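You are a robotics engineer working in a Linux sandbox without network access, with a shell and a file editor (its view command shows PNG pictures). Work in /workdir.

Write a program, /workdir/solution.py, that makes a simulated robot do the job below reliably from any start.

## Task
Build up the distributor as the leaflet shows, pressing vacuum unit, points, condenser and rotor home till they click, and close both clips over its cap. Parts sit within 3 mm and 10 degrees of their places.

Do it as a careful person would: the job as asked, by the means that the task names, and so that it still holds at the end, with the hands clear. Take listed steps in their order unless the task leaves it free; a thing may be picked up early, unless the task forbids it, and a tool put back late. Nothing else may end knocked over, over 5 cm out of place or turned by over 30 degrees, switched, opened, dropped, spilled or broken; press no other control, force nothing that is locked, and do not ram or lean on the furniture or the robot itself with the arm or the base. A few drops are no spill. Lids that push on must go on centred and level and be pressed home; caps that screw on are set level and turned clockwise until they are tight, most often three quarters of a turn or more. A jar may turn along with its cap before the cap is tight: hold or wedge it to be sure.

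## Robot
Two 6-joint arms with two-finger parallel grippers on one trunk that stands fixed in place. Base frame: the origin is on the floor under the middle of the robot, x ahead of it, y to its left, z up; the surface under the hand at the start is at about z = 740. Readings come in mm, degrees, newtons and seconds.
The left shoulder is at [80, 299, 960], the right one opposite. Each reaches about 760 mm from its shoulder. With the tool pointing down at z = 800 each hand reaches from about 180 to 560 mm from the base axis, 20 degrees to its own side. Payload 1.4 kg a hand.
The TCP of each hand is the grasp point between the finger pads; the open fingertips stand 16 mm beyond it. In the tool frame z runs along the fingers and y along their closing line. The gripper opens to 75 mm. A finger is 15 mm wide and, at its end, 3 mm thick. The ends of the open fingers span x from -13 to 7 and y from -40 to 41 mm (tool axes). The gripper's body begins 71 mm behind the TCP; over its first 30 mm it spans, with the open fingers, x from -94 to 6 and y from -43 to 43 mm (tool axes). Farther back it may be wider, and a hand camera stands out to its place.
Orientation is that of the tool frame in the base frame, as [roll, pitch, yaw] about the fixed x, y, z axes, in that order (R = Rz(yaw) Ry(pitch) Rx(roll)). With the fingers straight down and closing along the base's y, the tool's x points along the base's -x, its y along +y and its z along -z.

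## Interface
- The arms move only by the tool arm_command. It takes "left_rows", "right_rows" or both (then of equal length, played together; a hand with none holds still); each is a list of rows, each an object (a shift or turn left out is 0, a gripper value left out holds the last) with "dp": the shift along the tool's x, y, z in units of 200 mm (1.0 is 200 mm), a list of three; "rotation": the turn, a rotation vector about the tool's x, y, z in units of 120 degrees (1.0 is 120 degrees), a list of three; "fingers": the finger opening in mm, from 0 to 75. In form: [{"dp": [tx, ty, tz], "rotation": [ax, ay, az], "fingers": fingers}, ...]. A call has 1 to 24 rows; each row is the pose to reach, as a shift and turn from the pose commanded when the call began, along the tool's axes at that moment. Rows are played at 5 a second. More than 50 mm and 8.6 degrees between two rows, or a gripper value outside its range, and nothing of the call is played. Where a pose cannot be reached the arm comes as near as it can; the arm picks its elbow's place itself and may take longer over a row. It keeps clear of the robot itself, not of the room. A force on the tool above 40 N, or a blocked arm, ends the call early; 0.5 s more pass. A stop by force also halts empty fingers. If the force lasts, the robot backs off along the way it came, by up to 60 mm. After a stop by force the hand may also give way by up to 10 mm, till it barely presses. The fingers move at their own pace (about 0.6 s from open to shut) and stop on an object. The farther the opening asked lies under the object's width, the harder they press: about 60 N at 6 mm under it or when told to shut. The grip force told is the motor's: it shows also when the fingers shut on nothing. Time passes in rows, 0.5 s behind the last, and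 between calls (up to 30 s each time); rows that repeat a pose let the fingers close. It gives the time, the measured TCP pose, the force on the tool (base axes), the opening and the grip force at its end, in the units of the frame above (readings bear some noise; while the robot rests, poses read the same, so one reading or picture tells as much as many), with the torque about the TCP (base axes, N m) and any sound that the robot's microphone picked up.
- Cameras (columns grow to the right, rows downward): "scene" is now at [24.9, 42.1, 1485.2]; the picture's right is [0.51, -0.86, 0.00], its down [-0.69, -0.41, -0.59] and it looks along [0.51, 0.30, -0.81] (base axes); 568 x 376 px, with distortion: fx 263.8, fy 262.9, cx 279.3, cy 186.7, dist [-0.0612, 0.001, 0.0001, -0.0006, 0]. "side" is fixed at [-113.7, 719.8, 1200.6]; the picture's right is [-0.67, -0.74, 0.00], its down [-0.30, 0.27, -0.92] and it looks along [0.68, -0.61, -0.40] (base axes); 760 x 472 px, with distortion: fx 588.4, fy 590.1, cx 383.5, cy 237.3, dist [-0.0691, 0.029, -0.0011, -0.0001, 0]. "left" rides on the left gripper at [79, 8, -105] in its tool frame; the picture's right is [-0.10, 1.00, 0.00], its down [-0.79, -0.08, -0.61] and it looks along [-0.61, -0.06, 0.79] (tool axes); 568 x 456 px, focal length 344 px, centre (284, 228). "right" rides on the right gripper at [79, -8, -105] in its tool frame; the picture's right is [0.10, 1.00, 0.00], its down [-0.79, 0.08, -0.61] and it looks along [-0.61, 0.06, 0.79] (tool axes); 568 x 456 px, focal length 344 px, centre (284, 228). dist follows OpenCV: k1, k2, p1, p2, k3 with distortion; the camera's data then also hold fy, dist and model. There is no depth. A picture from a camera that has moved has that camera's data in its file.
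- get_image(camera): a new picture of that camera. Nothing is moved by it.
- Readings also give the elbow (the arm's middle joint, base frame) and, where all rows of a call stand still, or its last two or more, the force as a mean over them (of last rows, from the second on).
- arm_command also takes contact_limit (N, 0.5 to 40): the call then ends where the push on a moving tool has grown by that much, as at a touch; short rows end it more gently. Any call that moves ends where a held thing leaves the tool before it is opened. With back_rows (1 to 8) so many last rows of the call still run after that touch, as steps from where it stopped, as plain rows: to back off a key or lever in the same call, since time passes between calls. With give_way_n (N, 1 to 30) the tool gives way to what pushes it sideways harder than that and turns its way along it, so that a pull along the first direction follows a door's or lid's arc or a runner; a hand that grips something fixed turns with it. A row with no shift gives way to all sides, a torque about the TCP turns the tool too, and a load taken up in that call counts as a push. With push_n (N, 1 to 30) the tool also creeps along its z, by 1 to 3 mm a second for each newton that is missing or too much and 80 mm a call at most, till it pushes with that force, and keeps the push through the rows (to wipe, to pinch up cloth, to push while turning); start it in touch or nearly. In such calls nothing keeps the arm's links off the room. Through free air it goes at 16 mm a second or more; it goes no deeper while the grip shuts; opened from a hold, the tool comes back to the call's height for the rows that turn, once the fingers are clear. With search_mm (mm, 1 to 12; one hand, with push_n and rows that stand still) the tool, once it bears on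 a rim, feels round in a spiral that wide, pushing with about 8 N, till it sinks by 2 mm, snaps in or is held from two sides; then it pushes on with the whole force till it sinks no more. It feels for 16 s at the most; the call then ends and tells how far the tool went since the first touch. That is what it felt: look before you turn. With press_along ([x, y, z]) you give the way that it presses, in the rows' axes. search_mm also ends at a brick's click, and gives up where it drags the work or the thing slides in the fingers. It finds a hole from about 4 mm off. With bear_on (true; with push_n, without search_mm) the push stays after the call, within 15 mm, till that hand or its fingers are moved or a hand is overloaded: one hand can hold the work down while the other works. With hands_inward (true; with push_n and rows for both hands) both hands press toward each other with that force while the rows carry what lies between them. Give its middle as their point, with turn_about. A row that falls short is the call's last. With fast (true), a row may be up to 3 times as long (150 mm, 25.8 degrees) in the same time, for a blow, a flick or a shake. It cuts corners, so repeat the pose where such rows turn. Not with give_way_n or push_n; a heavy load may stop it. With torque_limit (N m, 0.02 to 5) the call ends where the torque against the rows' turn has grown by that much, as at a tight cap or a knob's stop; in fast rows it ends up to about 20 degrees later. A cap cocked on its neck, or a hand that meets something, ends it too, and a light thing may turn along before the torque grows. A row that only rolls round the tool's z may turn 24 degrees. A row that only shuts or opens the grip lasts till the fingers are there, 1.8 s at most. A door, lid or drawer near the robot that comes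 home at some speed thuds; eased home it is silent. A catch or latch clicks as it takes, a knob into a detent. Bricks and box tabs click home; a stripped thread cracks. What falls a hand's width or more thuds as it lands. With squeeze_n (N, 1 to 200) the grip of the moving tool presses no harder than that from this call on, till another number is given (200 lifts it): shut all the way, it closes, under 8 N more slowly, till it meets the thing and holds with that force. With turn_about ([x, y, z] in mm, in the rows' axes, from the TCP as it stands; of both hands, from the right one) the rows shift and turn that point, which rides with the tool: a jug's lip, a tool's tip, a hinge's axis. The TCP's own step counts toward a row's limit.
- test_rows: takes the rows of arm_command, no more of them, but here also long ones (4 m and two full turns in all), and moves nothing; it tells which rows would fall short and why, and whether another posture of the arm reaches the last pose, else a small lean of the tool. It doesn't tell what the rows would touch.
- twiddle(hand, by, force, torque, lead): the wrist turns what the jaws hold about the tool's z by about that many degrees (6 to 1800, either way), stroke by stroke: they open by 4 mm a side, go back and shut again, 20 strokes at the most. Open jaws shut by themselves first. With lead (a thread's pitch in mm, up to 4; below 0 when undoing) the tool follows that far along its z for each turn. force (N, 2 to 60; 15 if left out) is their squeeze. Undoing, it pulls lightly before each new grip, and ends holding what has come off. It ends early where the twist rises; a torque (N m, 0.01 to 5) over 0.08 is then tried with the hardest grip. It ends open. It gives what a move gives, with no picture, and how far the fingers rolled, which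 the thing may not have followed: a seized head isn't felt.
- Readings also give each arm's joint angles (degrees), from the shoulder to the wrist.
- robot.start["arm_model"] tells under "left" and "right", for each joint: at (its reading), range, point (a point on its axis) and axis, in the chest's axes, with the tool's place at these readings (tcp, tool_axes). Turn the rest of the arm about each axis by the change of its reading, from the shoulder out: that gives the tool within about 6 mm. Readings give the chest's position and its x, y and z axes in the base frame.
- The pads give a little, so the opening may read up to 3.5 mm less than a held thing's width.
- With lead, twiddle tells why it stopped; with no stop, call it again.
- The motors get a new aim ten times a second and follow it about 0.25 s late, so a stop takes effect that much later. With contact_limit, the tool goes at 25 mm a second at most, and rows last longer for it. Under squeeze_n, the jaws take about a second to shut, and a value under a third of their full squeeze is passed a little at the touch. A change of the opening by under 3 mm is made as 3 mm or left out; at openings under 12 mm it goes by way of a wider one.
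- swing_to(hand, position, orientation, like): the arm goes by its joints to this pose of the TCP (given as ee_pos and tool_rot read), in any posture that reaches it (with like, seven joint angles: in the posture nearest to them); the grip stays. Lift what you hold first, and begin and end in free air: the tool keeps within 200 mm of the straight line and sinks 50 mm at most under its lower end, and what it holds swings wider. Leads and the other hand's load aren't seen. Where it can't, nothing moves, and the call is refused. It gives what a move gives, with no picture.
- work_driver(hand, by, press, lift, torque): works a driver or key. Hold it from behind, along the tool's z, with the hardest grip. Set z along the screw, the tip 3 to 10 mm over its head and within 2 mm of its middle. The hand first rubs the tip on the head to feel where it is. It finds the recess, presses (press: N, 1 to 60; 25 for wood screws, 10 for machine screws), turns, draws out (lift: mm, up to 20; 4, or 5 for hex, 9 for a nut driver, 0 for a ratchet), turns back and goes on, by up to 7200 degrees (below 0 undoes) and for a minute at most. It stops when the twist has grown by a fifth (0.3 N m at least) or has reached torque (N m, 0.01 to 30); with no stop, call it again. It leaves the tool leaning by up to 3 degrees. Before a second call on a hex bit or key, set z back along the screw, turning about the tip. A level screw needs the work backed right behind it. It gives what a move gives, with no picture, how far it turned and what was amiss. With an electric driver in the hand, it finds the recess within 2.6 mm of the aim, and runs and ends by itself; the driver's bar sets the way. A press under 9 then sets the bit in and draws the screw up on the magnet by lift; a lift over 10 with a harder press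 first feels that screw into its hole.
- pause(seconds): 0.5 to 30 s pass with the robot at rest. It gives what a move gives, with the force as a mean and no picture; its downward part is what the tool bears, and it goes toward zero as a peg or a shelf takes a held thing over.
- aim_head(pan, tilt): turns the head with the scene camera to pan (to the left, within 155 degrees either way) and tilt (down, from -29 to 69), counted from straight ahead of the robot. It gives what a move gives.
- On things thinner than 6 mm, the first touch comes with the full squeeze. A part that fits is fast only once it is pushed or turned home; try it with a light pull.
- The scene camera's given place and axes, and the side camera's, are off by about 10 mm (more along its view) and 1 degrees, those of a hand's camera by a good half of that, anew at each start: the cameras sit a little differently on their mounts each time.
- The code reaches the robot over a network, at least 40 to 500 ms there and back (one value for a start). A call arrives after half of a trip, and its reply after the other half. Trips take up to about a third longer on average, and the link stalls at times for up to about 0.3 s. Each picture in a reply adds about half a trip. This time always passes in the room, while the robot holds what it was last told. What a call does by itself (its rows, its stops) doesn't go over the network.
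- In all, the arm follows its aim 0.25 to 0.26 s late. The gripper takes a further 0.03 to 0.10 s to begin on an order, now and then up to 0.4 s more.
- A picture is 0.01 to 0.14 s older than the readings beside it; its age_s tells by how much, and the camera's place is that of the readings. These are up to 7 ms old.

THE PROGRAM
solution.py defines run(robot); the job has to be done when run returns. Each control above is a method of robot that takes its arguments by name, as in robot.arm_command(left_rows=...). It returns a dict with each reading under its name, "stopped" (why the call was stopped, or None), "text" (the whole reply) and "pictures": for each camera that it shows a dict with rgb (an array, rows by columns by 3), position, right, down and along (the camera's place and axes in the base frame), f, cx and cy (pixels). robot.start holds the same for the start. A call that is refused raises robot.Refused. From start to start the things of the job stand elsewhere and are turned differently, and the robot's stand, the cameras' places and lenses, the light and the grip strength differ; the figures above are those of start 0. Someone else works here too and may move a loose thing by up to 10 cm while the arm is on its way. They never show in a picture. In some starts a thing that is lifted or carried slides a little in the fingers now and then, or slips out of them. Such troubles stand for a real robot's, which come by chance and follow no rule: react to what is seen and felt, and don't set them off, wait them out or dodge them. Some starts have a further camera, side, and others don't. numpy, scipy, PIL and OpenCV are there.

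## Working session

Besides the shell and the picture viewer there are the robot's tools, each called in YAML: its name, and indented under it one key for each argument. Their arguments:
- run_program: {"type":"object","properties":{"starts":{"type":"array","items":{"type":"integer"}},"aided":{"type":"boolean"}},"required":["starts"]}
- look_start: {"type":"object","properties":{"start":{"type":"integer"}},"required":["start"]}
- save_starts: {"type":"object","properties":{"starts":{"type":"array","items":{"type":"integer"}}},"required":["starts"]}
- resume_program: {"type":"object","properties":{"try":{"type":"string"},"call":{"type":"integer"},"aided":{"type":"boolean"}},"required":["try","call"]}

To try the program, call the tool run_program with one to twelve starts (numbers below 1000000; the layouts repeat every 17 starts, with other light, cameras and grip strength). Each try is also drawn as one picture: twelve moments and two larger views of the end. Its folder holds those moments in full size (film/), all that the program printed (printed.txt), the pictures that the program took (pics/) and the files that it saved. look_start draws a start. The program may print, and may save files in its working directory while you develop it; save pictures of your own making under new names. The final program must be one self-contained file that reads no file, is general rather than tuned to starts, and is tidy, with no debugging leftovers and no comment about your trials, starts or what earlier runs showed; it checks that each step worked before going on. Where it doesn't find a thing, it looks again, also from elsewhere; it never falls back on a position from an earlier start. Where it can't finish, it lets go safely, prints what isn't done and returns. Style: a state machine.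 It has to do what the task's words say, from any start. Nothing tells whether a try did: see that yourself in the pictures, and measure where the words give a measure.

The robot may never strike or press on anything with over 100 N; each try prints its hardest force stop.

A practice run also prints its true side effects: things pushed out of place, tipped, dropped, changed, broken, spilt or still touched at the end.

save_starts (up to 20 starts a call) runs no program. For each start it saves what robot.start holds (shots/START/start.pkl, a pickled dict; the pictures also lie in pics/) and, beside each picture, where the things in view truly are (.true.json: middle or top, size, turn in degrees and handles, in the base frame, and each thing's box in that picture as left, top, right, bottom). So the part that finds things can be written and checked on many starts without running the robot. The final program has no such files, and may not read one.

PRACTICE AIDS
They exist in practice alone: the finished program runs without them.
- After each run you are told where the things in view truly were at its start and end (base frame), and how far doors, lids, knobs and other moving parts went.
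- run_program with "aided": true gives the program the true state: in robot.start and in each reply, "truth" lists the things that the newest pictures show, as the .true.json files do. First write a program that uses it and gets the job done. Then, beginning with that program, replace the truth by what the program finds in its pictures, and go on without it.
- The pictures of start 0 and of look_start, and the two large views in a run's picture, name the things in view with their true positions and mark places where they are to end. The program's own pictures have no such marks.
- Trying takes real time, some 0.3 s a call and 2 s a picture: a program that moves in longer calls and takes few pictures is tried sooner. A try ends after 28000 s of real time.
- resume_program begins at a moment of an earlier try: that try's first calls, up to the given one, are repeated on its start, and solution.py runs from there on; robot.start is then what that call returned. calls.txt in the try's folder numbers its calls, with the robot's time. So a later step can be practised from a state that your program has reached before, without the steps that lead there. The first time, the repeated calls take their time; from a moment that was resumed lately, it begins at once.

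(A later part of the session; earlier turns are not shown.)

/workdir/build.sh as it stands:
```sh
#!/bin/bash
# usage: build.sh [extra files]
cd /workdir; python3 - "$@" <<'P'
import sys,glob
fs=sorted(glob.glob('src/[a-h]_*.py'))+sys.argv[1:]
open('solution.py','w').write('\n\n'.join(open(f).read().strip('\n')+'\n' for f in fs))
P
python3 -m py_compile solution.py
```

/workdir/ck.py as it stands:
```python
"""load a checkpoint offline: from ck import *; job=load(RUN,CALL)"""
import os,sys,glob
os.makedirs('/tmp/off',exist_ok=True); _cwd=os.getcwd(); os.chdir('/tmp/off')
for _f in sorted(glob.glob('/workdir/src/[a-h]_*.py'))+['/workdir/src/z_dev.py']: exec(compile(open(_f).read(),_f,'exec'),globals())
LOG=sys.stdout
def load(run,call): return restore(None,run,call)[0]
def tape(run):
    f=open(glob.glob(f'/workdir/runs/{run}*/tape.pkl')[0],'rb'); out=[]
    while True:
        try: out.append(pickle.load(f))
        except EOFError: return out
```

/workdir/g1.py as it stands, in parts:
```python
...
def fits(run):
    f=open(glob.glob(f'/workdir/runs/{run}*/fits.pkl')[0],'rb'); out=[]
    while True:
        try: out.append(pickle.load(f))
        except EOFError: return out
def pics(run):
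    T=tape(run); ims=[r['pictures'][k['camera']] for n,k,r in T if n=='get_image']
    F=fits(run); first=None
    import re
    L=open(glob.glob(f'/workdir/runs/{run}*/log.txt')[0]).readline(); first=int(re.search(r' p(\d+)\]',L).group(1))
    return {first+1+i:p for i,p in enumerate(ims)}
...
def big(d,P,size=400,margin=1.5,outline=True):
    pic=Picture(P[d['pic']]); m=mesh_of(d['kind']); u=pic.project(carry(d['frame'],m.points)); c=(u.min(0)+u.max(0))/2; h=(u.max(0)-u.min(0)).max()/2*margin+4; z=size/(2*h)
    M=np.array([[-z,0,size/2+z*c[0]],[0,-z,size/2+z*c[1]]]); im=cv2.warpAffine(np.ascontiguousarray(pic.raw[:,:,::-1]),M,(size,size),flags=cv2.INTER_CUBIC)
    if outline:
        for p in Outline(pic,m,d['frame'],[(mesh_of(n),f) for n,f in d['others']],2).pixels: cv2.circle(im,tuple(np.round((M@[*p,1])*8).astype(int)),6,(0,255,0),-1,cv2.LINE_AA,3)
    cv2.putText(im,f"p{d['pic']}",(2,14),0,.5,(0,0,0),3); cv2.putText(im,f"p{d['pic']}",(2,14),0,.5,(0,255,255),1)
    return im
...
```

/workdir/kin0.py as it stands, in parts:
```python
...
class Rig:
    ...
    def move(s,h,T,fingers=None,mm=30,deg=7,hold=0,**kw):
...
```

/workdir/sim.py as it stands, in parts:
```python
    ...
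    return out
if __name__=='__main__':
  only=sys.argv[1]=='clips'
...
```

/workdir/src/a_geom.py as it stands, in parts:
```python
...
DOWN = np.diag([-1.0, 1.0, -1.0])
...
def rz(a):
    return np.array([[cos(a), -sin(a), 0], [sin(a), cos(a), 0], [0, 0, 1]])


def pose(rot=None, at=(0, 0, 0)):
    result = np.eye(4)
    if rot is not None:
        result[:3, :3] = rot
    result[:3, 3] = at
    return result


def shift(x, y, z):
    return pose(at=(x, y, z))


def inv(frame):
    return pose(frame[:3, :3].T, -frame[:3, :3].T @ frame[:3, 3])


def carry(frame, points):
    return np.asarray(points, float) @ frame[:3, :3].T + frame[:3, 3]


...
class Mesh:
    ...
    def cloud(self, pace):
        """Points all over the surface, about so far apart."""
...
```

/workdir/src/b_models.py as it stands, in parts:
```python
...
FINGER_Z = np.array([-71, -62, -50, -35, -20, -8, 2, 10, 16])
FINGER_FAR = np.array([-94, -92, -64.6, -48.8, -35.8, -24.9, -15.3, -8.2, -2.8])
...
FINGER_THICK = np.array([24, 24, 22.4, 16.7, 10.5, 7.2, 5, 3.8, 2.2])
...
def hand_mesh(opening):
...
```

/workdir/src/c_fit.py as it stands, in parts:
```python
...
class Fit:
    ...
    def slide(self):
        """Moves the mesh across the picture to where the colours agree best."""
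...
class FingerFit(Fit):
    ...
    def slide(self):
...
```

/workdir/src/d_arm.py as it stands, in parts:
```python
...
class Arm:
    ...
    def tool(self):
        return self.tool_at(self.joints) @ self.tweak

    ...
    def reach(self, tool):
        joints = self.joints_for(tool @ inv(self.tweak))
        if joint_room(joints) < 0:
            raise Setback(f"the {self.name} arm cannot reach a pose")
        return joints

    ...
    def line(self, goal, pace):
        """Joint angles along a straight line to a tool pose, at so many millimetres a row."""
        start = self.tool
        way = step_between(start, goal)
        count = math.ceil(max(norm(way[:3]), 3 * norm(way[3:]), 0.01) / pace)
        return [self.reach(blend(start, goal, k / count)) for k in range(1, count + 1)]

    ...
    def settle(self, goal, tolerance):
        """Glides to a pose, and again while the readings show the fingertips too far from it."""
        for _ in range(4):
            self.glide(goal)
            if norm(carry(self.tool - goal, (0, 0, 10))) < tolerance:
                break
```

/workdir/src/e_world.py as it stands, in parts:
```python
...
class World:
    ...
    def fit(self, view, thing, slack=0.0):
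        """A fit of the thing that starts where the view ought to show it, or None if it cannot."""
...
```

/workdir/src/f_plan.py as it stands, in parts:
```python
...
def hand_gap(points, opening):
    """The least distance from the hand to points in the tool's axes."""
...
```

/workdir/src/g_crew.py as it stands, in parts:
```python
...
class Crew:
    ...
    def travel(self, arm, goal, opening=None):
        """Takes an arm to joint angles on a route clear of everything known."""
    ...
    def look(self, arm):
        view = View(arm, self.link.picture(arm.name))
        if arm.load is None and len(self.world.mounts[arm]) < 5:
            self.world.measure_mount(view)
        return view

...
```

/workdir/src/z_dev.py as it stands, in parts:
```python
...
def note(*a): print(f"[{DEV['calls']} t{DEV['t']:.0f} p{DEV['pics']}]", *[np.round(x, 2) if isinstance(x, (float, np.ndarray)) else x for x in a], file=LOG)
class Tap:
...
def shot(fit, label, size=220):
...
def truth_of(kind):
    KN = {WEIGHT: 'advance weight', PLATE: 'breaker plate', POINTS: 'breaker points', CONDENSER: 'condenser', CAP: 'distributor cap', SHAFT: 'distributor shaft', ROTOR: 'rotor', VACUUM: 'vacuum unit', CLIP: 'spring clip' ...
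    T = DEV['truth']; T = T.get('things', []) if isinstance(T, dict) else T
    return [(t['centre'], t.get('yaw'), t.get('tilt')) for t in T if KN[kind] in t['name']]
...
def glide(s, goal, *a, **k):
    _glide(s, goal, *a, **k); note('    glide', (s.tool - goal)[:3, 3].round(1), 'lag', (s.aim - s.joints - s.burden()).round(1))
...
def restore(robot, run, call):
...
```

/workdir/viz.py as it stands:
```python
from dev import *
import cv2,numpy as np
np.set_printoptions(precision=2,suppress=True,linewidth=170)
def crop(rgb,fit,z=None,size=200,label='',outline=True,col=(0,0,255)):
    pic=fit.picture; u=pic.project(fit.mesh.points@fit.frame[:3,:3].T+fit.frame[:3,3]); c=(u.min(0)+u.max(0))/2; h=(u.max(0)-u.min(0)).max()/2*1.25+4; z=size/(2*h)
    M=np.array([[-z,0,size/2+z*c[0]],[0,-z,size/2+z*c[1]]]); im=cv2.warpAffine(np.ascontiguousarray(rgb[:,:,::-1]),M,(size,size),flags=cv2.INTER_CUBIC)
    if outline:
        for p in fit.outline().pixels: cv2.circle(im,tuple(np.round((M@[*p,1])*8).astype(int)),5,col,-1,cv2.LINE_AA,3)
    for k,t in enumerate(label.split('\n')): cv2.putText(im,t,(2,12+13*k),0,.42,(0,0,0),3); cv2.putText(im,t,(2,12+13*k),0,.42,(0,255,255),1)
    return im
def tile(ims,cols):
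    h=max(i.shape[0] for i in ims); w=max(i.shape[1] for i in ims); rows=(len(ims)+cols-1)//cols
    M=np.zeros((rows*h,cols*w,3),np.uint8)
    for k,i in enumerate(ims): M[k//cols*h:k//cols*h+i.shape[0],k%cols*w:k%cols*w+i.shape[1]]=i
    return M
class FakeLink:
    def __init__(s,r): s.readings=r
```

```bash
cd /workdir && cat plot.py | head -30; cat > t26.py <<'E'
from ck import *
os.chdir('/workdir')
def panels(sets,sc=3,R=((-130,130),(-110,110),(-200,60))):
    ims=[]
    for (i,j) in ((0,2),(1,2),(0,1)):
        W,H=int((R[i][1]-R[i][0])*sc),int(260*sc); im=np.full((H,W,3),255,np.uint8)
        for v in range(-200,200,20):
            cv2.line(im,(int((v-R[i][0])*sc),0),(int((v-R[i][0])*sc),H),(225,225,225) if v else (150,150,150)); cv2.line(im,(0,int((v-R[j][0])*sc)),(W,int((v-R[j][0])*sc)),(225,225,225) if v else (150,150,150))
            cv2.putText(im,str(v),(int((v-R[i][0])*sc),10),0,.3,(0,0,0)); cv2.putText(im,str(v),(0,int((v-R[j][0])*sc)),0,.3,(0,0,0))
        for P,c in sets:
            for p in P: cv2.circle(im,(int((p[i]-R[i][0])*sc),int((p[j]-R[j][0])*sc)),1,c,-1)
        ims.append(im)
    return np.hstack(ims)
COL={'vacuum unit':(0,160,200),'housing':(200,120,0),'points':(0,0,255),'cap':(60,60,160),'shaft':(0,160,0)}
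def show(job,a,T=None,op=None):
    T=a.tool if T is None else T; op=a.opening if op is None else op; S=[(hand_mesh(op).cloud(4),(0,0,0))]
    for t in job.world.things:
        P=carry(inv(T)@t.frame,t.kind.cloud); g=hand_gap(P,op)
        if g<40: print(t.kind.name,round(g,1)); S.append((P,COL.get(t.kind.name,(120,120,120))))
    return panels(S,2.2)
if __name__=='__main__':
    job=load(sys.argv[1],sys.argv[2]); a=job.move.arm; print(a.name,a.tool.round(2),a.opening,a.force); print((job.part.frame@job.move.grasp.tool).round(2))
    cv2.imwrite('v/a.png',show(job,a))
E
python3 t26.py 037_start1 102
```

```text
import numpy as np,cv2
def plot(series,w=300,h=220,title='',line=False):
    """series: list of (x,y[,c]); c in -1..1 colours blue..red"""
    im=np.full((h,w,3),255,np.uint8); X=np.concatenate([np.asarray(s[0],float) for s in series]); Y=np.concatenate([np.asarray(s[1],float) for s in series])
    x0,x1,y0,y1=X.min(),X.max()+1e-9,Y.min(),Y.max()+1e-9
    f=lambda x,y:(int(8+(x-x0)/(x1-x0)*(w-16)),int(h-16-(y-y0)/(y1-y0)*(h-34)))
    if y0<0<y1: cv2.line(im,f(x0,0),f(x1,0),(200,200,200))
    if x0<0<x1: cv2.line(im,f(0,y0),f(0,y1),(200,200,200))
    pal=[(0,0,220),(0,150,0),(220,0,0),(0,150,200),(180,0,180),(150,150,0),(0,0,0)]
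    for n,s in enumerate(series):
        for k,(x,y) in enumerate(zip(s[0],s[1])):
            c=pal[n%7] if len(s)<3 else (int(127-127*np.clip(s[2][k],-1,1)),60,int(127+127*np.clip(s[2][k],-1,1)))
            cv2.circle(im,f(x,y),2 if not line else 1,c,-1)
            if line and k: cv2.line(im,f(s[0][k-1],s[1][k-1]),f(x,y),c)
    cv2.putText(im,f'{title} y {y0:.2f}..{y1:.2f}',(2,11),0,.4,(0,0,0)); cv2.putText(im,f'x {x0:.2f}..{x1:.2f}',(2,h-3),0,.4,(0,0,0)); cv2.rectangle(im,(0,0),(w-1,h-1),(150,150,150))
    return im
left [[ -0.66   0.14   0.74 418.8 ]
 [  0.11   0.99  -0.09 163.31]
 [ -0.74   0.02  -0.67 827.64]
 [  0.     0.     0.     1.  ]] 40.5 [-1.   0.9  1. ]
[[ -0.7    0.12   0.7  420.14]
 [  0.09   0.99  -0.09 168.78]
 [ -0.71   0.    -0.71 758.28]
 [  0.     0.     0.     1.  ]]
housing 29.6
vacuum unit 9.5
plate 38.4
```

```bash
cd /workdir && cat > t27.py <<'E'
from t26 import *
job=load('037_start1',112); a=job.move.arm; T=tape('037_start1')
G=job.part.frame@job.move.grasp.tool; print(G.round(2))
ims=[]
for c in (113,119):
    job.link.readings=T[c][2]; print(c,a.tool.round(2),a.force); ims.append(show(job,a))
cv2.imwrite('v/a.png',np.vstack(ims))
E
python3 t27.py; ls runs/037_start1/pics | sed -n 25,45p
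```

```text
[[ -0.7    0.13   0.7  420.72]
 [  0.09   0.99  -0.09 168.72]
 [ -0.71  -0.    -0.71 758.34]
 [  0.     0.     0.     1.  ]]
113 [[  -1.     -0.04    0.03  210.04]
 [  -0.04    1.     -0.02 -422.44]
 [  -0.03   -0.02   -1.    988.39]
 [   0.      0.      0.      1.  ]] [-0.3  0.2 -0.6]
119 [[  -1.     -0.04    0.03  210.  ]
 [  -0.04    1.     -0.02 -422.42]
 [  -0.03   -0.02   -1.    988.44]
 [   0.      0.      0.      1.  ]] [-0.2  0.3 -0.6]
032_right.json
032_right.png
034_right.json
034_right.png
037_right.json
037_right.png
043_left.json
043_left.png
045_left.json
045_left.png
053_left.json
053_left.png
056_left.json
056_left.png
058_left.json
058_left.png
065_left.json
065_left.png
079_left.json
079_left.png
085_left.json
```

View /workdir/v/a.png

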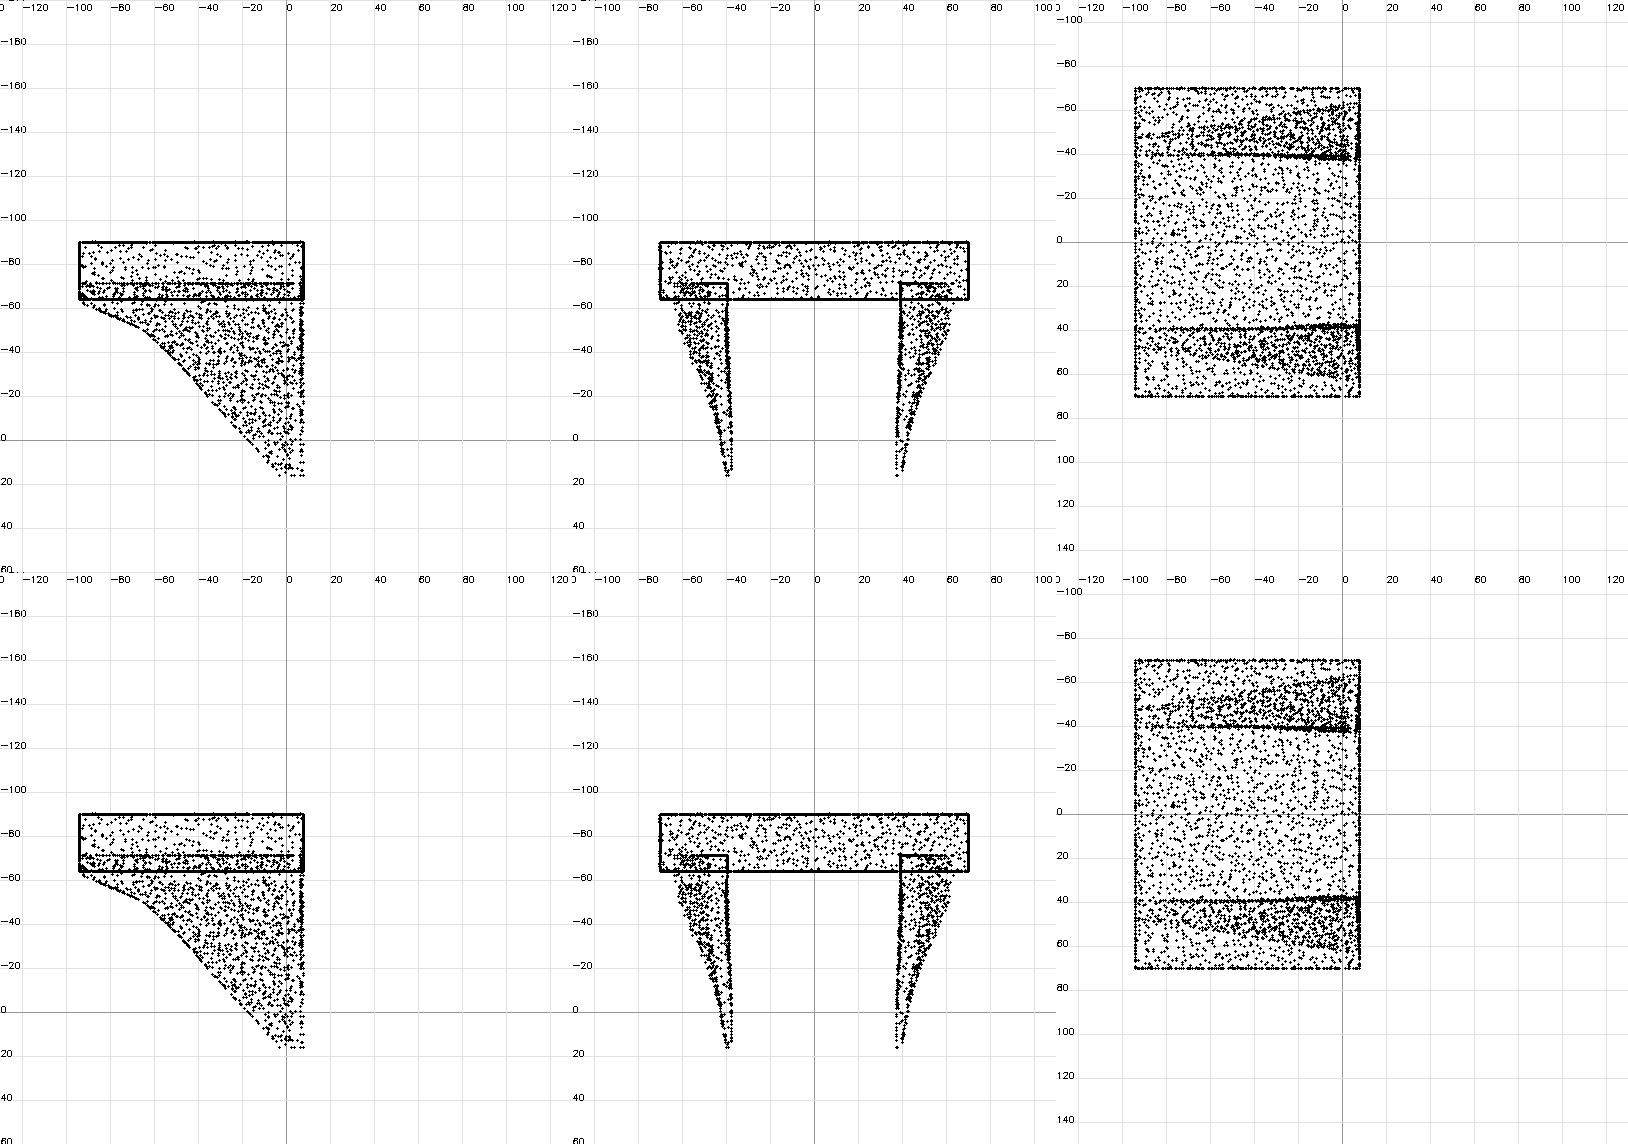

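```bash
cd /workdir && sed -i "s#glob.glob(f'/workdir/runs/{run}\*/\([a-z.]*\)')\[0\]#sorted(glob.glob(f'/workdir/runs/{run}*/\1'),key=len)[0]#g" ck.py g1.py && grep -n "sorted(glob" ck.py g1.py | cut -c1-150; cat > lg.sh <<'E'
#!/bin/bash
# lg.sh RUN [pattern to drop]
F=/workdir/runs/$1/log.txt; [ -f $F ] || F=$(ls /workdir/runs/$1*/log.txt | head -1)
grep -v "${2:-saw . housing}" $F | sed -e 's/  */ /g' -e 's/\[ /[/g' -e 's/ noise.*//' -e 's/ t[0-9]* p/ p/' | cut -c1-190
E
python3 t27.py
```

```text
ck.py:4:for _f in sorted(glob.glob('/workdir/src/[a-h]_*.py'))+['/workdir/src/z_dev.py']: exec(compile(open(_f).read(),_f,'exec'),globals())
ck.py:8:    f=open(sorted(glob.glob(f'/workdir/runs/{run}*/tape.pkl'),key=len)[0],'rb'); out=[]
g1.py:7:    f=open(sorted(glob.glob(f'/workdir/runs/{run}*/fits.pkl'),key=len)[0],'rb'); out=[]
g1.py:15:    L=open(sorted(glob.glob(f'/workdir/runs/{run}*/log.txt'),key=len)[0]).readline(); first=int(re.search(r' p(\d+)\]',L).group(1))
g1.py:31:    first=int(re.search(r' p(\d+)\]',open(sorted(glob.glob(f'/workdir/runs/{run}*/log.txt'),key=len)[0]).readline()).group(1)); out={}
[[ -0.7    0.13   0.7  420.72]
 [  0.09   0.99  -0.09 168.72]
 [ -0.71  -0.    -0.71 758.34]
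 [  0.     0.     0.     1.  ]]
113 [[ -0.69   0.12   0.71 424.07]
 [  0.12   0.99  -0.05 181.  ]
 [ -0.71   0.05  -0.7  780.66]
 [  0.     0.     0.     1.  ]] [-0.5  0.2  1. ]
housing 32.5
rotor 28.2
vacuum unit 4.8
points 9.0
119 [[ -0.66   0.12   0.74 427.11]
 [  0.12   0.99  -0.06 181.04]
 [ -0.74   0.05  -0.67 772.4 ]
 [  0.     0.     0.     1.  ]] [-1.5  0.1  5. ]
housing 32.0
rotor 23.5
vacuum unit 2.9
points 1.1
```

View /workdir/v/a.png

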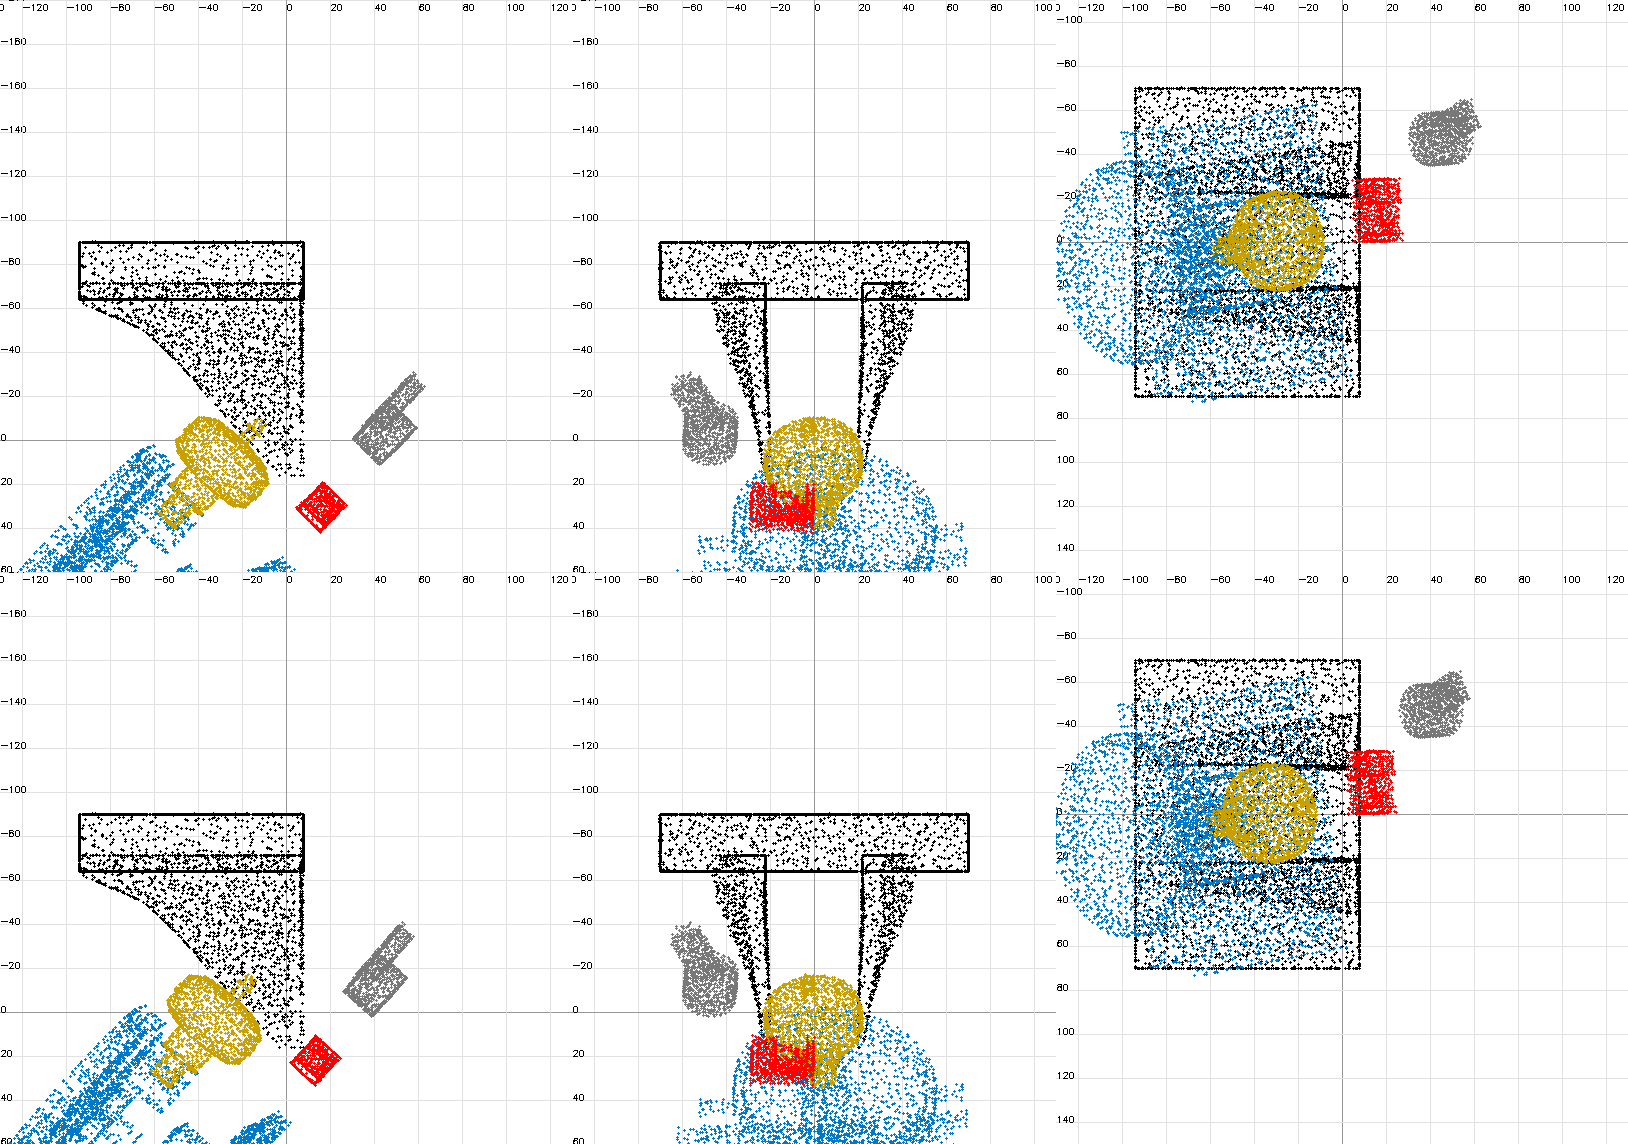

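```bash
cd /workdir && cat > exp/e12.py <<'E'
def run(robot):
    tap = Tap(robot); job, _ = restore(tap, '037_start1', 28); arm = job.arms[0]; H = job.housing
    rim = carry(H.frame, (-46.1, 0, 84)); out = []
    def measure(label):
        v = job.look(arm); fit = job.world.fit(v, H, np.diag([4, 4, 4, .3, .3, .3]))
        T = arm.tool; p0 = carry(inv(T), rim)
        if fit:
            fit.slide().settle(); p = carry(arm.mount @ fit.frame, (-46.1, 0, 84)); shot(fit, label)
        else: p = p0 * 0
        note('PROBE', label, 'read', p0, 'seen', p, 'support', fit and round(fit.support, 2), 'F', arm.force)
    def probe(rot, local, back, label):
        T = pose(H.frame[:3, :3] @ rot, rim) @ shift(*-np.array(local))
        way = H.frame[:3, 0]
        try:
            arm.glide(shift(*(-back * way)) @ T, 4)
            arm.glide(shift(*(5 * way)) @ T, 1.5, free=False)
            measure(label)
            arm.glide(shift(*(-back * way)) @ T, 3, free=False)
        except Setback as e: note('STOP', e)
    job.travel(arm, arm.reach(pose(H.frame[:3, :3] @ DOWN, rim) @ shift(30, 0, -50)), 0)
    for z in (14, 11, 8, 4, 0, -5, -10, -16, -23, -30, -38, -46, -54):
        probe(DOWN, (np.interp(z, FINGER_Z, FINGER_FAR), 0, z), 22, f'far{z}')
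    for x in (0, -20):
        R = rz(-90) @ DOWN; s = np.sign((R.T @ [1, 0, 0])[1])
        job.travel(arm, arm.reach(pose(H.frame[:3, :3] @ R, rim) @ shift(0, -30 * s, -50)), 0)
        for z in ((14, 10, 5, 0, -6, -12, -20, -30, -40, -50) if x == 0 else (-6, -12, -20, -30, -40, -50)):
            probe(R, (x, s * np.interp(z, FINGER_Z, FINGER_THICK) * (1 if x == 0 else .5), z), 18, f'out{x}_{z}')
E
./build.sh src/z_dev.py exp/e12.py
```

```text
(no output)
```

resume_program:
  try: "037_start1"
  call: 28

```text
start 1: the program ran to its end; ended at 369 s after 122 calls; force stops 0; side effects: none; picture: runs/039_start1/film.png
truly, at the start (base frame, mm): breaker plate middle [619.0, 206.0, 749.0], turned -92.0 degrees; distributor shaft middle [433.0, 30.0, 762.0], turned -88.0 degrees; advance weight middle [599.0, 395.0, 744.0], turned -115.0 degrees; advance weight middle [544.0, 66.0, 744.0], turned 132.0 degrees; distributor cap middle [444.0, -189.0, 790.0], turned -174.0 degrees; vacuum unit middle [321.0, 315.0, 763.0], turned -98.0 degrees; breaker points middle [427.0, 166.0, 747.0], turned -8.0 degrees; condenser middle [465.0, 346.0, 748.0], turned -9.0 degrees; rotor middle [371.0, 137.0, 749.0], turned -162.0 degrees; brass thrust washer middle [398.0, -435.0, 744.0], turned -90.0 degrees; left spring clip middle [513.0, 256.0, 812.0], turned to 75.0 degrees (shut 0.0, open 75.0); zinc anode middle [398.0, -510.0, 747.0], turned -90.0 degrees; right spring clip middle [513.0, 94.0, 812.0], turned to 75.0 degrees (shut 0.0, open 75.0); new propeller middle [523.0, -500.0, 757.0], turned -90.0 degrees
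truly, at the end (base frame, mm): breaker plate middle [619.0, 206.0, 749.0], turned -92.0 degrees; distributor shaft middle [433.0, 30.0, 762.0], turned -88.0 degrees; advance weight middle [599.0, 395.0, 744.0], turned -115.0 degrees; advance weight middle [544.0, 66.0, 744.0], turned 132.0 degrees; distributor cap middle [444.0, -189.0, 790.0], turned -174.0 degrees; vacuum unit middle [321.0, 315.0, 763.0], turned -98.0 degrees; breaker points middle [427.0, 166.0, 747.0], turned -8.0 degrees; condenser middle [465.0, 346.0, 748.0], turned -9.0 degrees; rotor middle [371.0, 137.0, 749.0], turned -162.0 degrees; left spring clip middle [513.0, 256.0, 812.0], turned to 75.0 degrees (shut 0.0, open 75.0); right spring clip middle [513.0, 94.0, 812.0], turned to 75.0 degrees (shut 0.0, open 75.0); brass thrust washer middle [398.0, -435.0, 744.0], turned -90.0 degrees; zinc anode middle [398.0, -510.0, 747.0], turned -90.0 degrees; distributor leaflet middle [777.0, 175.0, 873.0], turned -90.0 degrees; new propeller middle [523.0, -500.0, 757.0], turned -90.0 degrees
truly, parts that move: left spring clip turns from 0 (shut) to 75 (open) degrees: 75 at the start, 75 to 75 on the way, 75 at the end; right spring clip turns from 0 (shut) to 75 (open) degrees: 75 at the start, 75 to 75 on the way, 75 at the end
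```

```bash
cd /workdir; ./lg.sh 039 glide
```

```text
[34 p12] PROBE far14 read [-8.12 -0.57 13.93] seen [-9.26 -0.26 14.49] support 0.55 F [-3.8 1.6 -0.9]
[38 p13] PROBE far11 read [-10.43 -1.05 10.61] seen [-11.43 -0.76 10.94] support 0.55 F [-3.3 0.3 0.7]
[42 p14] PROBE far8 read [-13.38 -1.31 7.62] seen [-14.43 -0.85 7.76] support 0.56 F [-2.5 0. 0.1]
[46 p15] PROBE far4 read [-17.45 -0.99 2.62] seen [-18.73 -0.54 2.96] support 0.57 F [-5.1 1.4 0.2]
[50 p16] PROBE far0 read [-20.81 0.45 -0.77] seen [-22.19 0.84 -0.55] support 0.57 F [-3.6 0.1 -0.1]
[54 p17] PROBE far-5 read [-25.24 -1.53 -5.84] seen [-26.91 -1.35 -5.5 ] support 0.57 F [-3.4 -0.7 0.5]
[58 p18] PROBE far-10 read [-29.51 0.27 -10.84] seen [-31.51 0.48 -10.04] support 0.57 F [-2.5 0.5 0.9]
[62 p19] PROBE far-16 read [-34.64 -0.18 -16.29] seen [-36.57 -0.34 -15.84] support 0.58 F [-3. -0.7 0.6]
[66 p20] PROBE far-23 read [-41.45 0.62 -23.83] seen [-43.21 0.43 -23.07] support 0.57 F [-3.1 0.3 1.4]
[70 p21] PROBE far-30 read [-48.41 -1.57 -30.56] seen [-50.55 -1.61 -29.74] support 0.58 F [-4.6 -0.4 0.9]
[74 p22] PROBE far-38 read [-57.89 -0.92 -38.29] seen [-60.34 -0.81 -37.11] support 0.56 F [-5.2 -0.3 1.2]
[78 p23] PROBE far-46 read [-73.57 0.17 -45.19] seen [-76.92 0.55 -44.46] support 0.57 F [-6. -0.4 4.7]
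[82 p24] PROBE far-54 read [-91.14 -0.77 -50.92] seen [-93.46 -1.57 -51.7 ] support 0.58 F [-10.2 0.7 6.3]
[88 p25] PROBE out0_14 read [-0.54 4.57 13.06] seen [-0.47 6.07 12.34] support 0.56 F [-3.4 0.1 -0.8]
[92 p26] PROBE out0_10 read [-0.33 5.36 9.16] seen [-0.32 6.76 8.59] support 0.57 F [-3.5 0.7 -0.6]
[96 p27] PROBE out0_5 read [-0.35 6.34 4.06] seen [-0.34 7.69 3.34] support 0.56 F [-3.2 0.2 -0.8]
[100 p28] PROBE out0_0 read [0.61 7.21 -1.09] seen [0.39 8.56 -1.57] support 0.56 F [-2.7 0.9 -0.4]
[104 p29] PROBE out0_-6 read [-0.04 8.18 -7.45] seen [0.04 9.69 -8.14] support 0.56 F [-5.5 1.3 1.2]
[108 p30] PROBE out0_-12 read [0.25 9.56 -12.25] seen [-3.04 10.82 -12.24] support 0.32 F [-2.6 -0.1 -0.1]
[112 p31] PROBE out0_-20 read [0.01 12.3 -19.75] seen [0.36 11.53 -18.58] support 0.32 F [-3.5 -0.7 2.1]
[116 p32] PROBE out0_-30 read [-0.36 16.75 -31.16] seen [-0.62 18.49 -31.57] support 0.54 F [-3.4 0.5 1.2]
[120 p33] PROBE out0_-40 read [-0.05 21.04 -41.46] seen [0.67 21.21 -40.33] support 0.33 F [-4.5 0.4 0.3]
[124 p34] PROBE out0_-50 read [0.03 25.24 -51.69] seen [0.78 22.85 -53.43] support 0.23 F [-2.8 0.2 0.2]
[129 p35] PROBE out-20_-6 read [-20.09 7.76 -6.21] seen [-19.86 9.5 -6.81] support 0.54 F [-4.4 0.1 1.3]
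[133 p36] PROBE out-20_-12 read [-20.12 9.46 -13. ] seen [-20.06 11.25 -13.55] support 0.53 F [-4.8 0.9 1.7]
[137 p37] PROBE out-20_-20 read [-20.39 12.9 -21.69] seen [-20.42 14.62 -22.08] support 0.53 F [-4. 0.2 0.3]
[141 p38] PROBE out-20_-30 read [-19.38 15.27 -28.29] seen [-19.51 17.34 -28.59] support 0.49 F [-5.5 0.6 1.4]
[145 p39] PROBE out-20_-40 read [-20.56 17.71 -40.44] seen [-20.78 19.68 -40.75] support 0.48 F [-5. 0.1 1.1]
[149 p40] PROBE out-20_-50 read [-19.14 22.5 -51.27] seen [-18.33 21.64 -51.91] support 0.25 F [-6.8 -1. 1.1]
```

```bash
cd /workdir && ./lg.sh 037_start10 "saw . \(housing\|plate\|shaft\)\|glide\|NOT SEEN" | awk -F'[][ ]' '$2>=484 && $2<=650' | cut -c1-170 | head -90
```

```text
[484 p105] STATE choose 
[484 p105] STATE approach cap left tilt -10/-10 w17.2 cost 1.4 final True firm True shoved False from [335.15 -55.52 789.85] to [504.9 74.99 818. ]
[490 p106] saw l cap 0.55 0.57 0.97 at [334.98 -55.37 790.3 ] miss [0.18 0.23 2.74 0.26 -0.21 -0. ]
[490 p106] STATE grip 
[492 p107] saw l cap 0.53 0.57 0.92 at [334.92 -55.63 790.56] miss [-0.08 0.93 2.59 0.31 -0.07 -0.03]
[501 p108] held cap 0.53 0.57 0.88 vs prior [0.38 0.16 -1.62 0.27 -0.33 0.16] open 16.9
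[501 p108] STATE convey 
[501 p108] STATE line_up cap left tilt -10/-10 w17.2 cost 1.4 final True firm True shoved False from [334.92 -55.63 790.56] to [504.9 74.99 818. ]
[504 p109] held cap 0.53 0.76 0.88 vs prior [0.16 0.19 -1.28 0.33 -0.2 0.21] open 16.9
[504 p109] SIGHT miss [-1.89 6.64 30.64] rot [1.4 -0. -0.1] F [-1.2 1.4 -1.7] truth [([511.0, 80.0, 899.0], -150.0, 2)]
[506 p110] held cap 0.52 0.76 0.88 vs prior [0.19 0.18 -1.29 0.33 -0.29 0.24] open 16.9
[506 p110] SIGHT miss [-0.15 0.26 14.35] rot [0.3 0.1 -0.1] F [1.9 -0.6 -1. ] truth [([513.0, 74.0, 882.0], -150.0, 1)]
[506 p110] STATE insert 
[512 p110] wiggle [-0. 0.2 4.1] -> [0.7 0.2 3.7] F [3.2 -0.2 5.1]
[513 p111] held cap 0.52 0.76 0.87 vs prior [0.18 0.15 -1.33 0.23 -0.36 0.35] open 16.9
[513 p111] SIGHT miss [0.89 0.06 3.72] rot [-0.3 0.2 0.5] F [3.2 -0.2 5.1] truth [([514.0, 75.0, 873.0], -149.0, 0)]
[514 p111] push 0 miss [1. -0.2 0.6] F [-1.4 0.5 -2.8] clicks 5
[522 p111] wiggle [0.7 -0.8 5.3] -> [-0.6 1. 3.7] F [-2.9 0.3 0.2]
[523 p112] held cap 0.53 0.76 0.87 vs prior [0.19 0.11 -1.37 0.22 -0.46 0.55] open 16.9
[523 p112] SIGHT miss [0.08 1.4 3.71] rot [0. 0.1 0.1] F [-2.9 0.3 0.2] truth [([513.0, 76.0, 873.0], -150.0, 0)]
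[524 p112] push 0 miss [1.1 0. 1.2] F [2.1 -0.3 -0.3] clicks 5
[531 p112] wiggle [0.2 -0.1 5. ] -> [0.5 -0.1 3.6] F [-2.9 0.3 -0.6]
[532 p113] held cap 0.53 0.77 0.87 vs prior [0.2 0.15 -1.41 0.31 -0.5 0.72] open 16.9
[532 p113] SIGHT miss [0.24 -0.68 3.49] rot [-0.3 0. 0.1] F [-2.9 0.3 -0.6] truth [([513.0, 74.0, 873.0], -150.0, 0)]
[533 p113] push 0 miss [0.3 -2.3 0.9] F [3.9 -0.9 0.3] clicks 5
[539 p113] wiggle [1.3 -1.5 4.9] -> [0.9 -0.4 3.3] F [-2.2 0.4 0.2]
[540 p114] held cap 0.53 0.76 0.87 vs prior [0.23 0.07 -1.51 0.06 -0.61 0.94] open 16.9
[540 p114] SIGHT miss [0.91 0.33 3.46] rot [-0.1 0.4 0.2] F [-2.2 0.4 0.2] truth [([514.0, 75.0, 873.0], -150.0, 0)]
[541 p114] push 0 miss [1.3 -0.4 0.5] F [0.4 -0.6 -1.1] clicks 5
[549 p114] wiggle [0.7 -1. 6.6] -> [-0.8 0. 3.3] F [-2.2 1.4 1. ]
[550 p115] held cap 0.53 0.73 0.86 vs prior [0.25 0.13 -1.44 0.18 -0.86 1.3 ] open 16.9
[550 p115] SIGHT miss [-0.73 0.27 3.24] rot [0. -0.2 0. ] F [-2.2 1.4 1. ] truth [([512.0, 74.0, 873.0], -150.0, 0)]
[551 p115] push 0 miss [-1.6 0.1 1.1] F [-2.6 0.6 -2.2] clicks 5
[556 p115] wiggle [1.5 0.6 4.8] -> [0.3 0.4 3.6] F [-2.7 -0.1 0.5]
[557 p116] held cap 0.53 0.74 0.87 vs prior [0.24 0.09 -1.52 0.03 -0.81 1.46] open 16.9
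[557 p116] SIGHT miss [0.29 -0.02 3.62] rot [-0.6 0.1 0.5] F [-2.7 -0.1 0.5] truth [([514.0, 75.0, 873.0], -149.0, 0)]
[558 p116] push 0 miss [1.2 0.6 0.6] F [2.3 -1.2 -1.1] clicks 5
[563 p116] wiggle [0.2 -1.1 5.2] -> [0.2 -0.9 3.4] F [-5.2 2. 0.1]
[564 p117] held cap 0.54 0.75 0.86 vs prior [0.25 0.13 -1.5 0.1 -0.9 1.61] open 16.9
[564 p117] SIGHT miss [0.05 -0.78 3.39] rot [0.1 -0. 0.1] F [-5.2 2. 0.1] truth [([513.0, 73.0, 873.0], -150.0, 0)]
[565 p117] push 0 miss [0.4 -1.2 0.7] F [-0.9 0.2 -2.1] clicks 5
[573 p117] wiggle [-0.6 0.1 3.8] -> [-1.1 1.1 3.2] F [-3.2 0.3 1.4]
[574 p118] held cap 0.53 0.75 0.86 vs prior [0.27 0.14 -1.56 0.15 -1.04 1.98] open 16.9
[574 p118] SIGHT miss [-0.9 1.4 3.3] rot [-0.2 -0.3 0. ] F [-3.2 0.3 1.4] truth [([512.0, 76.0, 873.0], -150.0, 0)]
[575 p118] push 0 miss [1.4 0.1 2.7] F [0.1 -0.2 0.3] clicks 5
[582 p118] wiggle [1.1 -0.4 5. ] -> [0.7 -0.1 3.2] F [-2.9 0.2 -0.6]
[583 p119] held cap 0.53 0.75 0.86 vs prior [0.24 0.1 -1.55 -0.02 -1.04 2.17] open 16.9
[583 p119] SIGHT miss [0.66 0.09 3.23] rot [-0.2 0.4 0.1] F [-2.9 0.2 -0.6] truth [([514.0, 74.0, 873.0], -150.0, 0)]
[584 p119] push 0 miss [0.9 -0.5 0.7] F [0.4 -0.8 -0.6] clicks 5
[592 p119] wiggle [0.7 -1.1 4.9] -> [-0.6 0.1 3.4] F [-3.3 1. 0.6]
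[593 p120] held cap 0.53 0.77 0.86 vs prior [0.29 0.09 -1.5 -0.01 -1.36 2.65] open 16.9
[593 p120] SIGHT miss [-0.58 0.64 3.33] rot [0.3 -0.3 -0.2] F [-3.3 1. 0.6] truth [([512.0, 75.0, 873.0], -150.0, 1)]
[594 p120] push 0 miss [-1.6 0.2 1.4] F [-2.7 1.6 -1.7] clicks 5
[600 p120] wiggle [-0.1 2.5 4.2] -> [0.9 0.4 3.2] F [-2.2 0.6 0.1]
[601 p121] held cap 0.53 0.78 0.87 vs prior [0.28 0.09 -1.61 -0.16 -1.4 2.9 ] open 16.9
[601 p121] SIGHT miss [0.8 0.42 3.25] rot [-0.4 0.2 0.2] F [-2.2 0.6 0.1] truth [([514.0, 75.0, 873.0], -150.0, 0)]
[602 p121] push 0 miss [1.4 1.2 0.6] F [-0.5 1.1 -1.8] clicks 5
[610 p121] wiggle [3.8 -2.9 5.9] -> [0.8 -1. 3.2] F [-2.7 1.7 0.3]
[611 p122] held cap 0.55 0.76 0.87 vs prior [0.35 -0.02 -1.67 -0.36 -1.64 3.43] open 16.9
[611 p122] SIGHT miss [0.75 -0.5 3.3 ] rot [0.2 0.4 -0. ] F [-2.7 1.7 0.3] truth [([514.0, 74.0, 873.0], -150.0, 1)]
[612 p122] push 0 miss [0.8 -1.5 1.1] F [3.6 -0.5 -0.3] clicks 5
[619 p122] wiggle [0.4 -0.1 5.7] -> [-1. 0.9 3.1] F [-2.1 0.3 1.1]
[620 p123] held cap 0.54 0.76 0.87 vs prior [0.33 0.03 -1.66 -0.24 -1.78 3.72] open 16.9
[620 p123] SIGHT miss [-0.85 0.83 2.99] rot [-0.2 -0.4 0.2] F [-2.1 0.3 1.1] truth [([512.0, 75.0, 873.0], -150.0, 0)]
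[621 p123] STATE bed_in 
[622 p123] wiggle [-0.5 -0.3 3.8] -> [0.1 0.3 2.8] F [-3.4 1. 3.2]
[623 p124] held cap 0.54 0.78 0.87 vs prior [0.35 0.05 -1.75 -0.28 -1.87 4.03] open 16.6
[623 p124] SIGHT miss [0.1 0.13 2.89] rot [-0.3 -0.1 0.1] F [-3.4 1. 3.2] truth [([513.0, 75.0, 873.0], -150.0, 0)]
[623 p124] STATE release 
[624 p124] push 0 miss [-1.5 -1. 1.9] F [0.7 0.4 -1.9] clicks 5
[627 p124] STATE check 
[628 p125] saw l cap 0.55 0.73 0.95 at [503.18 75.6 871.52] miss [-1.24 0.58 3.75 -0.23 -0.85 -0.06]
[631 p126] saw l cap 0.49 0.70 1.00 at [503.21 75.33 872.12] miss [-0.11 -0.32 0.74 0.21 0.1 0.03]
[633 p127] saw l cap 0.50 0.59 1.00 at [503.33 75.4 872.24] miss [0.27 0.05 0.13 -0.13 0.14 -0. ]
[635 p128] saw l cap 0.50 0.70 1.00 at [503.36 75.45 872.22] miss [0.15 0.23 -0.32 0.03 -0.04 0.07]
[635 p128] SETBACK check the cap does not sit right
[635 p128] STATE recover 
[636 p128] STATE choose 
[636 p128] STATE approach cap left tilt 20/20 w17.2 cost 1.9 final True firm True shoved False from [503.36 75.45 872.22] to [504.9 75. 818. ]
[638 p129] saw l cap 0.56 0.61 0.79 at [503.36 75.51 872.26] miss [-0.08 0.75 -0.02 0.06 0.11 0.23]
[638 p129] STATE grip 
[640 p130] saw l cap 0.47 0.72 0.94 at [503.33 75.55 872.36] miss [0.04 0.07 0.46 -0.04 0.02 0.1 ]
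[647 p131] held cap 0.45 0.75 0.95 vs prior [0.68 0.09 0.54 -0.06 0.13 -0.37] open 16.9
[647 p131] STATE convey 
[647 p131] STATE line_up cap left tilt 21/20 w17.2 cost 1.7 final True firm True shoved False from [503.33 75.55 872.36] to [504.9 75. 818. ]
[649 p132] held cap 0.45 0.73 0.95 vs prior [0.72 0.08 0.41 -0.1 0.07 -0.35] open 16.9
[649 p132] SIGHT miss [-3.31 1.37 25.92] rot [0.1 0.9 0.1] F [-2.5 1. -2.1] truth [([510.0, 75.0, 894.0], -150.0, 1)]
```

```bash
cd /workdir && python3 - <<'E'
from g1 import *
P=pics('037_start10'); F=[d for d in fits('037_start10') if d['kind']=='cap']
print([(d['pic'],d['label']) for d in F])
sel=[d for d in F if d['pic'] in (101,102,103,104,106,107,108,109,125,126,127,169)]
cv2.imwrite('v/a.png',tile([big(d,P,370,1.15,False) for d in sel],4))
E
```

```text
[(1, 'cap'), (101, 'cap'), (102, 'cap'), (103, 'cap'), (104, 'held'), (105, 'held'), (106, 'cap'), (107, 'cap'), (108, 'held'), (109, 'held'), (110, 'held'), (111, 'held'), (112, 'held'), (113, 'held'), (114, 'held'), (115, 'held'), (116, 'held'), (117, 'held'), (118, 'held'), (119, 'held'), (120, 'held'), (121, 'held'), (122, 'held'), (123, 'held'), (124, 'held'), (125, 'cap'), (126, 'cap'), (127, 'cap'), (128, 'cap'), (129, 'cap'), (130, 'cap'), (131, 'held'), (132, 'held'), (133, 'held'), (134, 'held'), (135, 'held'), (136, 'held'), (137, 'held'), (138, 'held'), (139, 'held'), (140, 'held'), (141, 'held'), (142, 'held'), (143, 'held'), (144, 'held'), (145, 'held'), (146, 'held'), (147, 'held'), (148, 'held'), (149, 'cap'), (150, 'cap'), (151, 'held'), (152, 'held'), (153, 'held'), (154, 'held'), (155, 'held'), (156, 'held'), (157, 'held'), (158, 'held'), (159, 'held'), (160, 'held'), (161, 'held'), (162, 'held'), (163, 'held'), (164, 'held'), (165, 'held'), (166, 'held'), (167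, 'held'), (168, 'held'), (169, 'cap'), (170, 'cap'), (171, 'cap'), (172, 'held'), (173, 'held'), (174, 'held'), (175, 'held'), (176, 'held'), (177, 'cap')]
```

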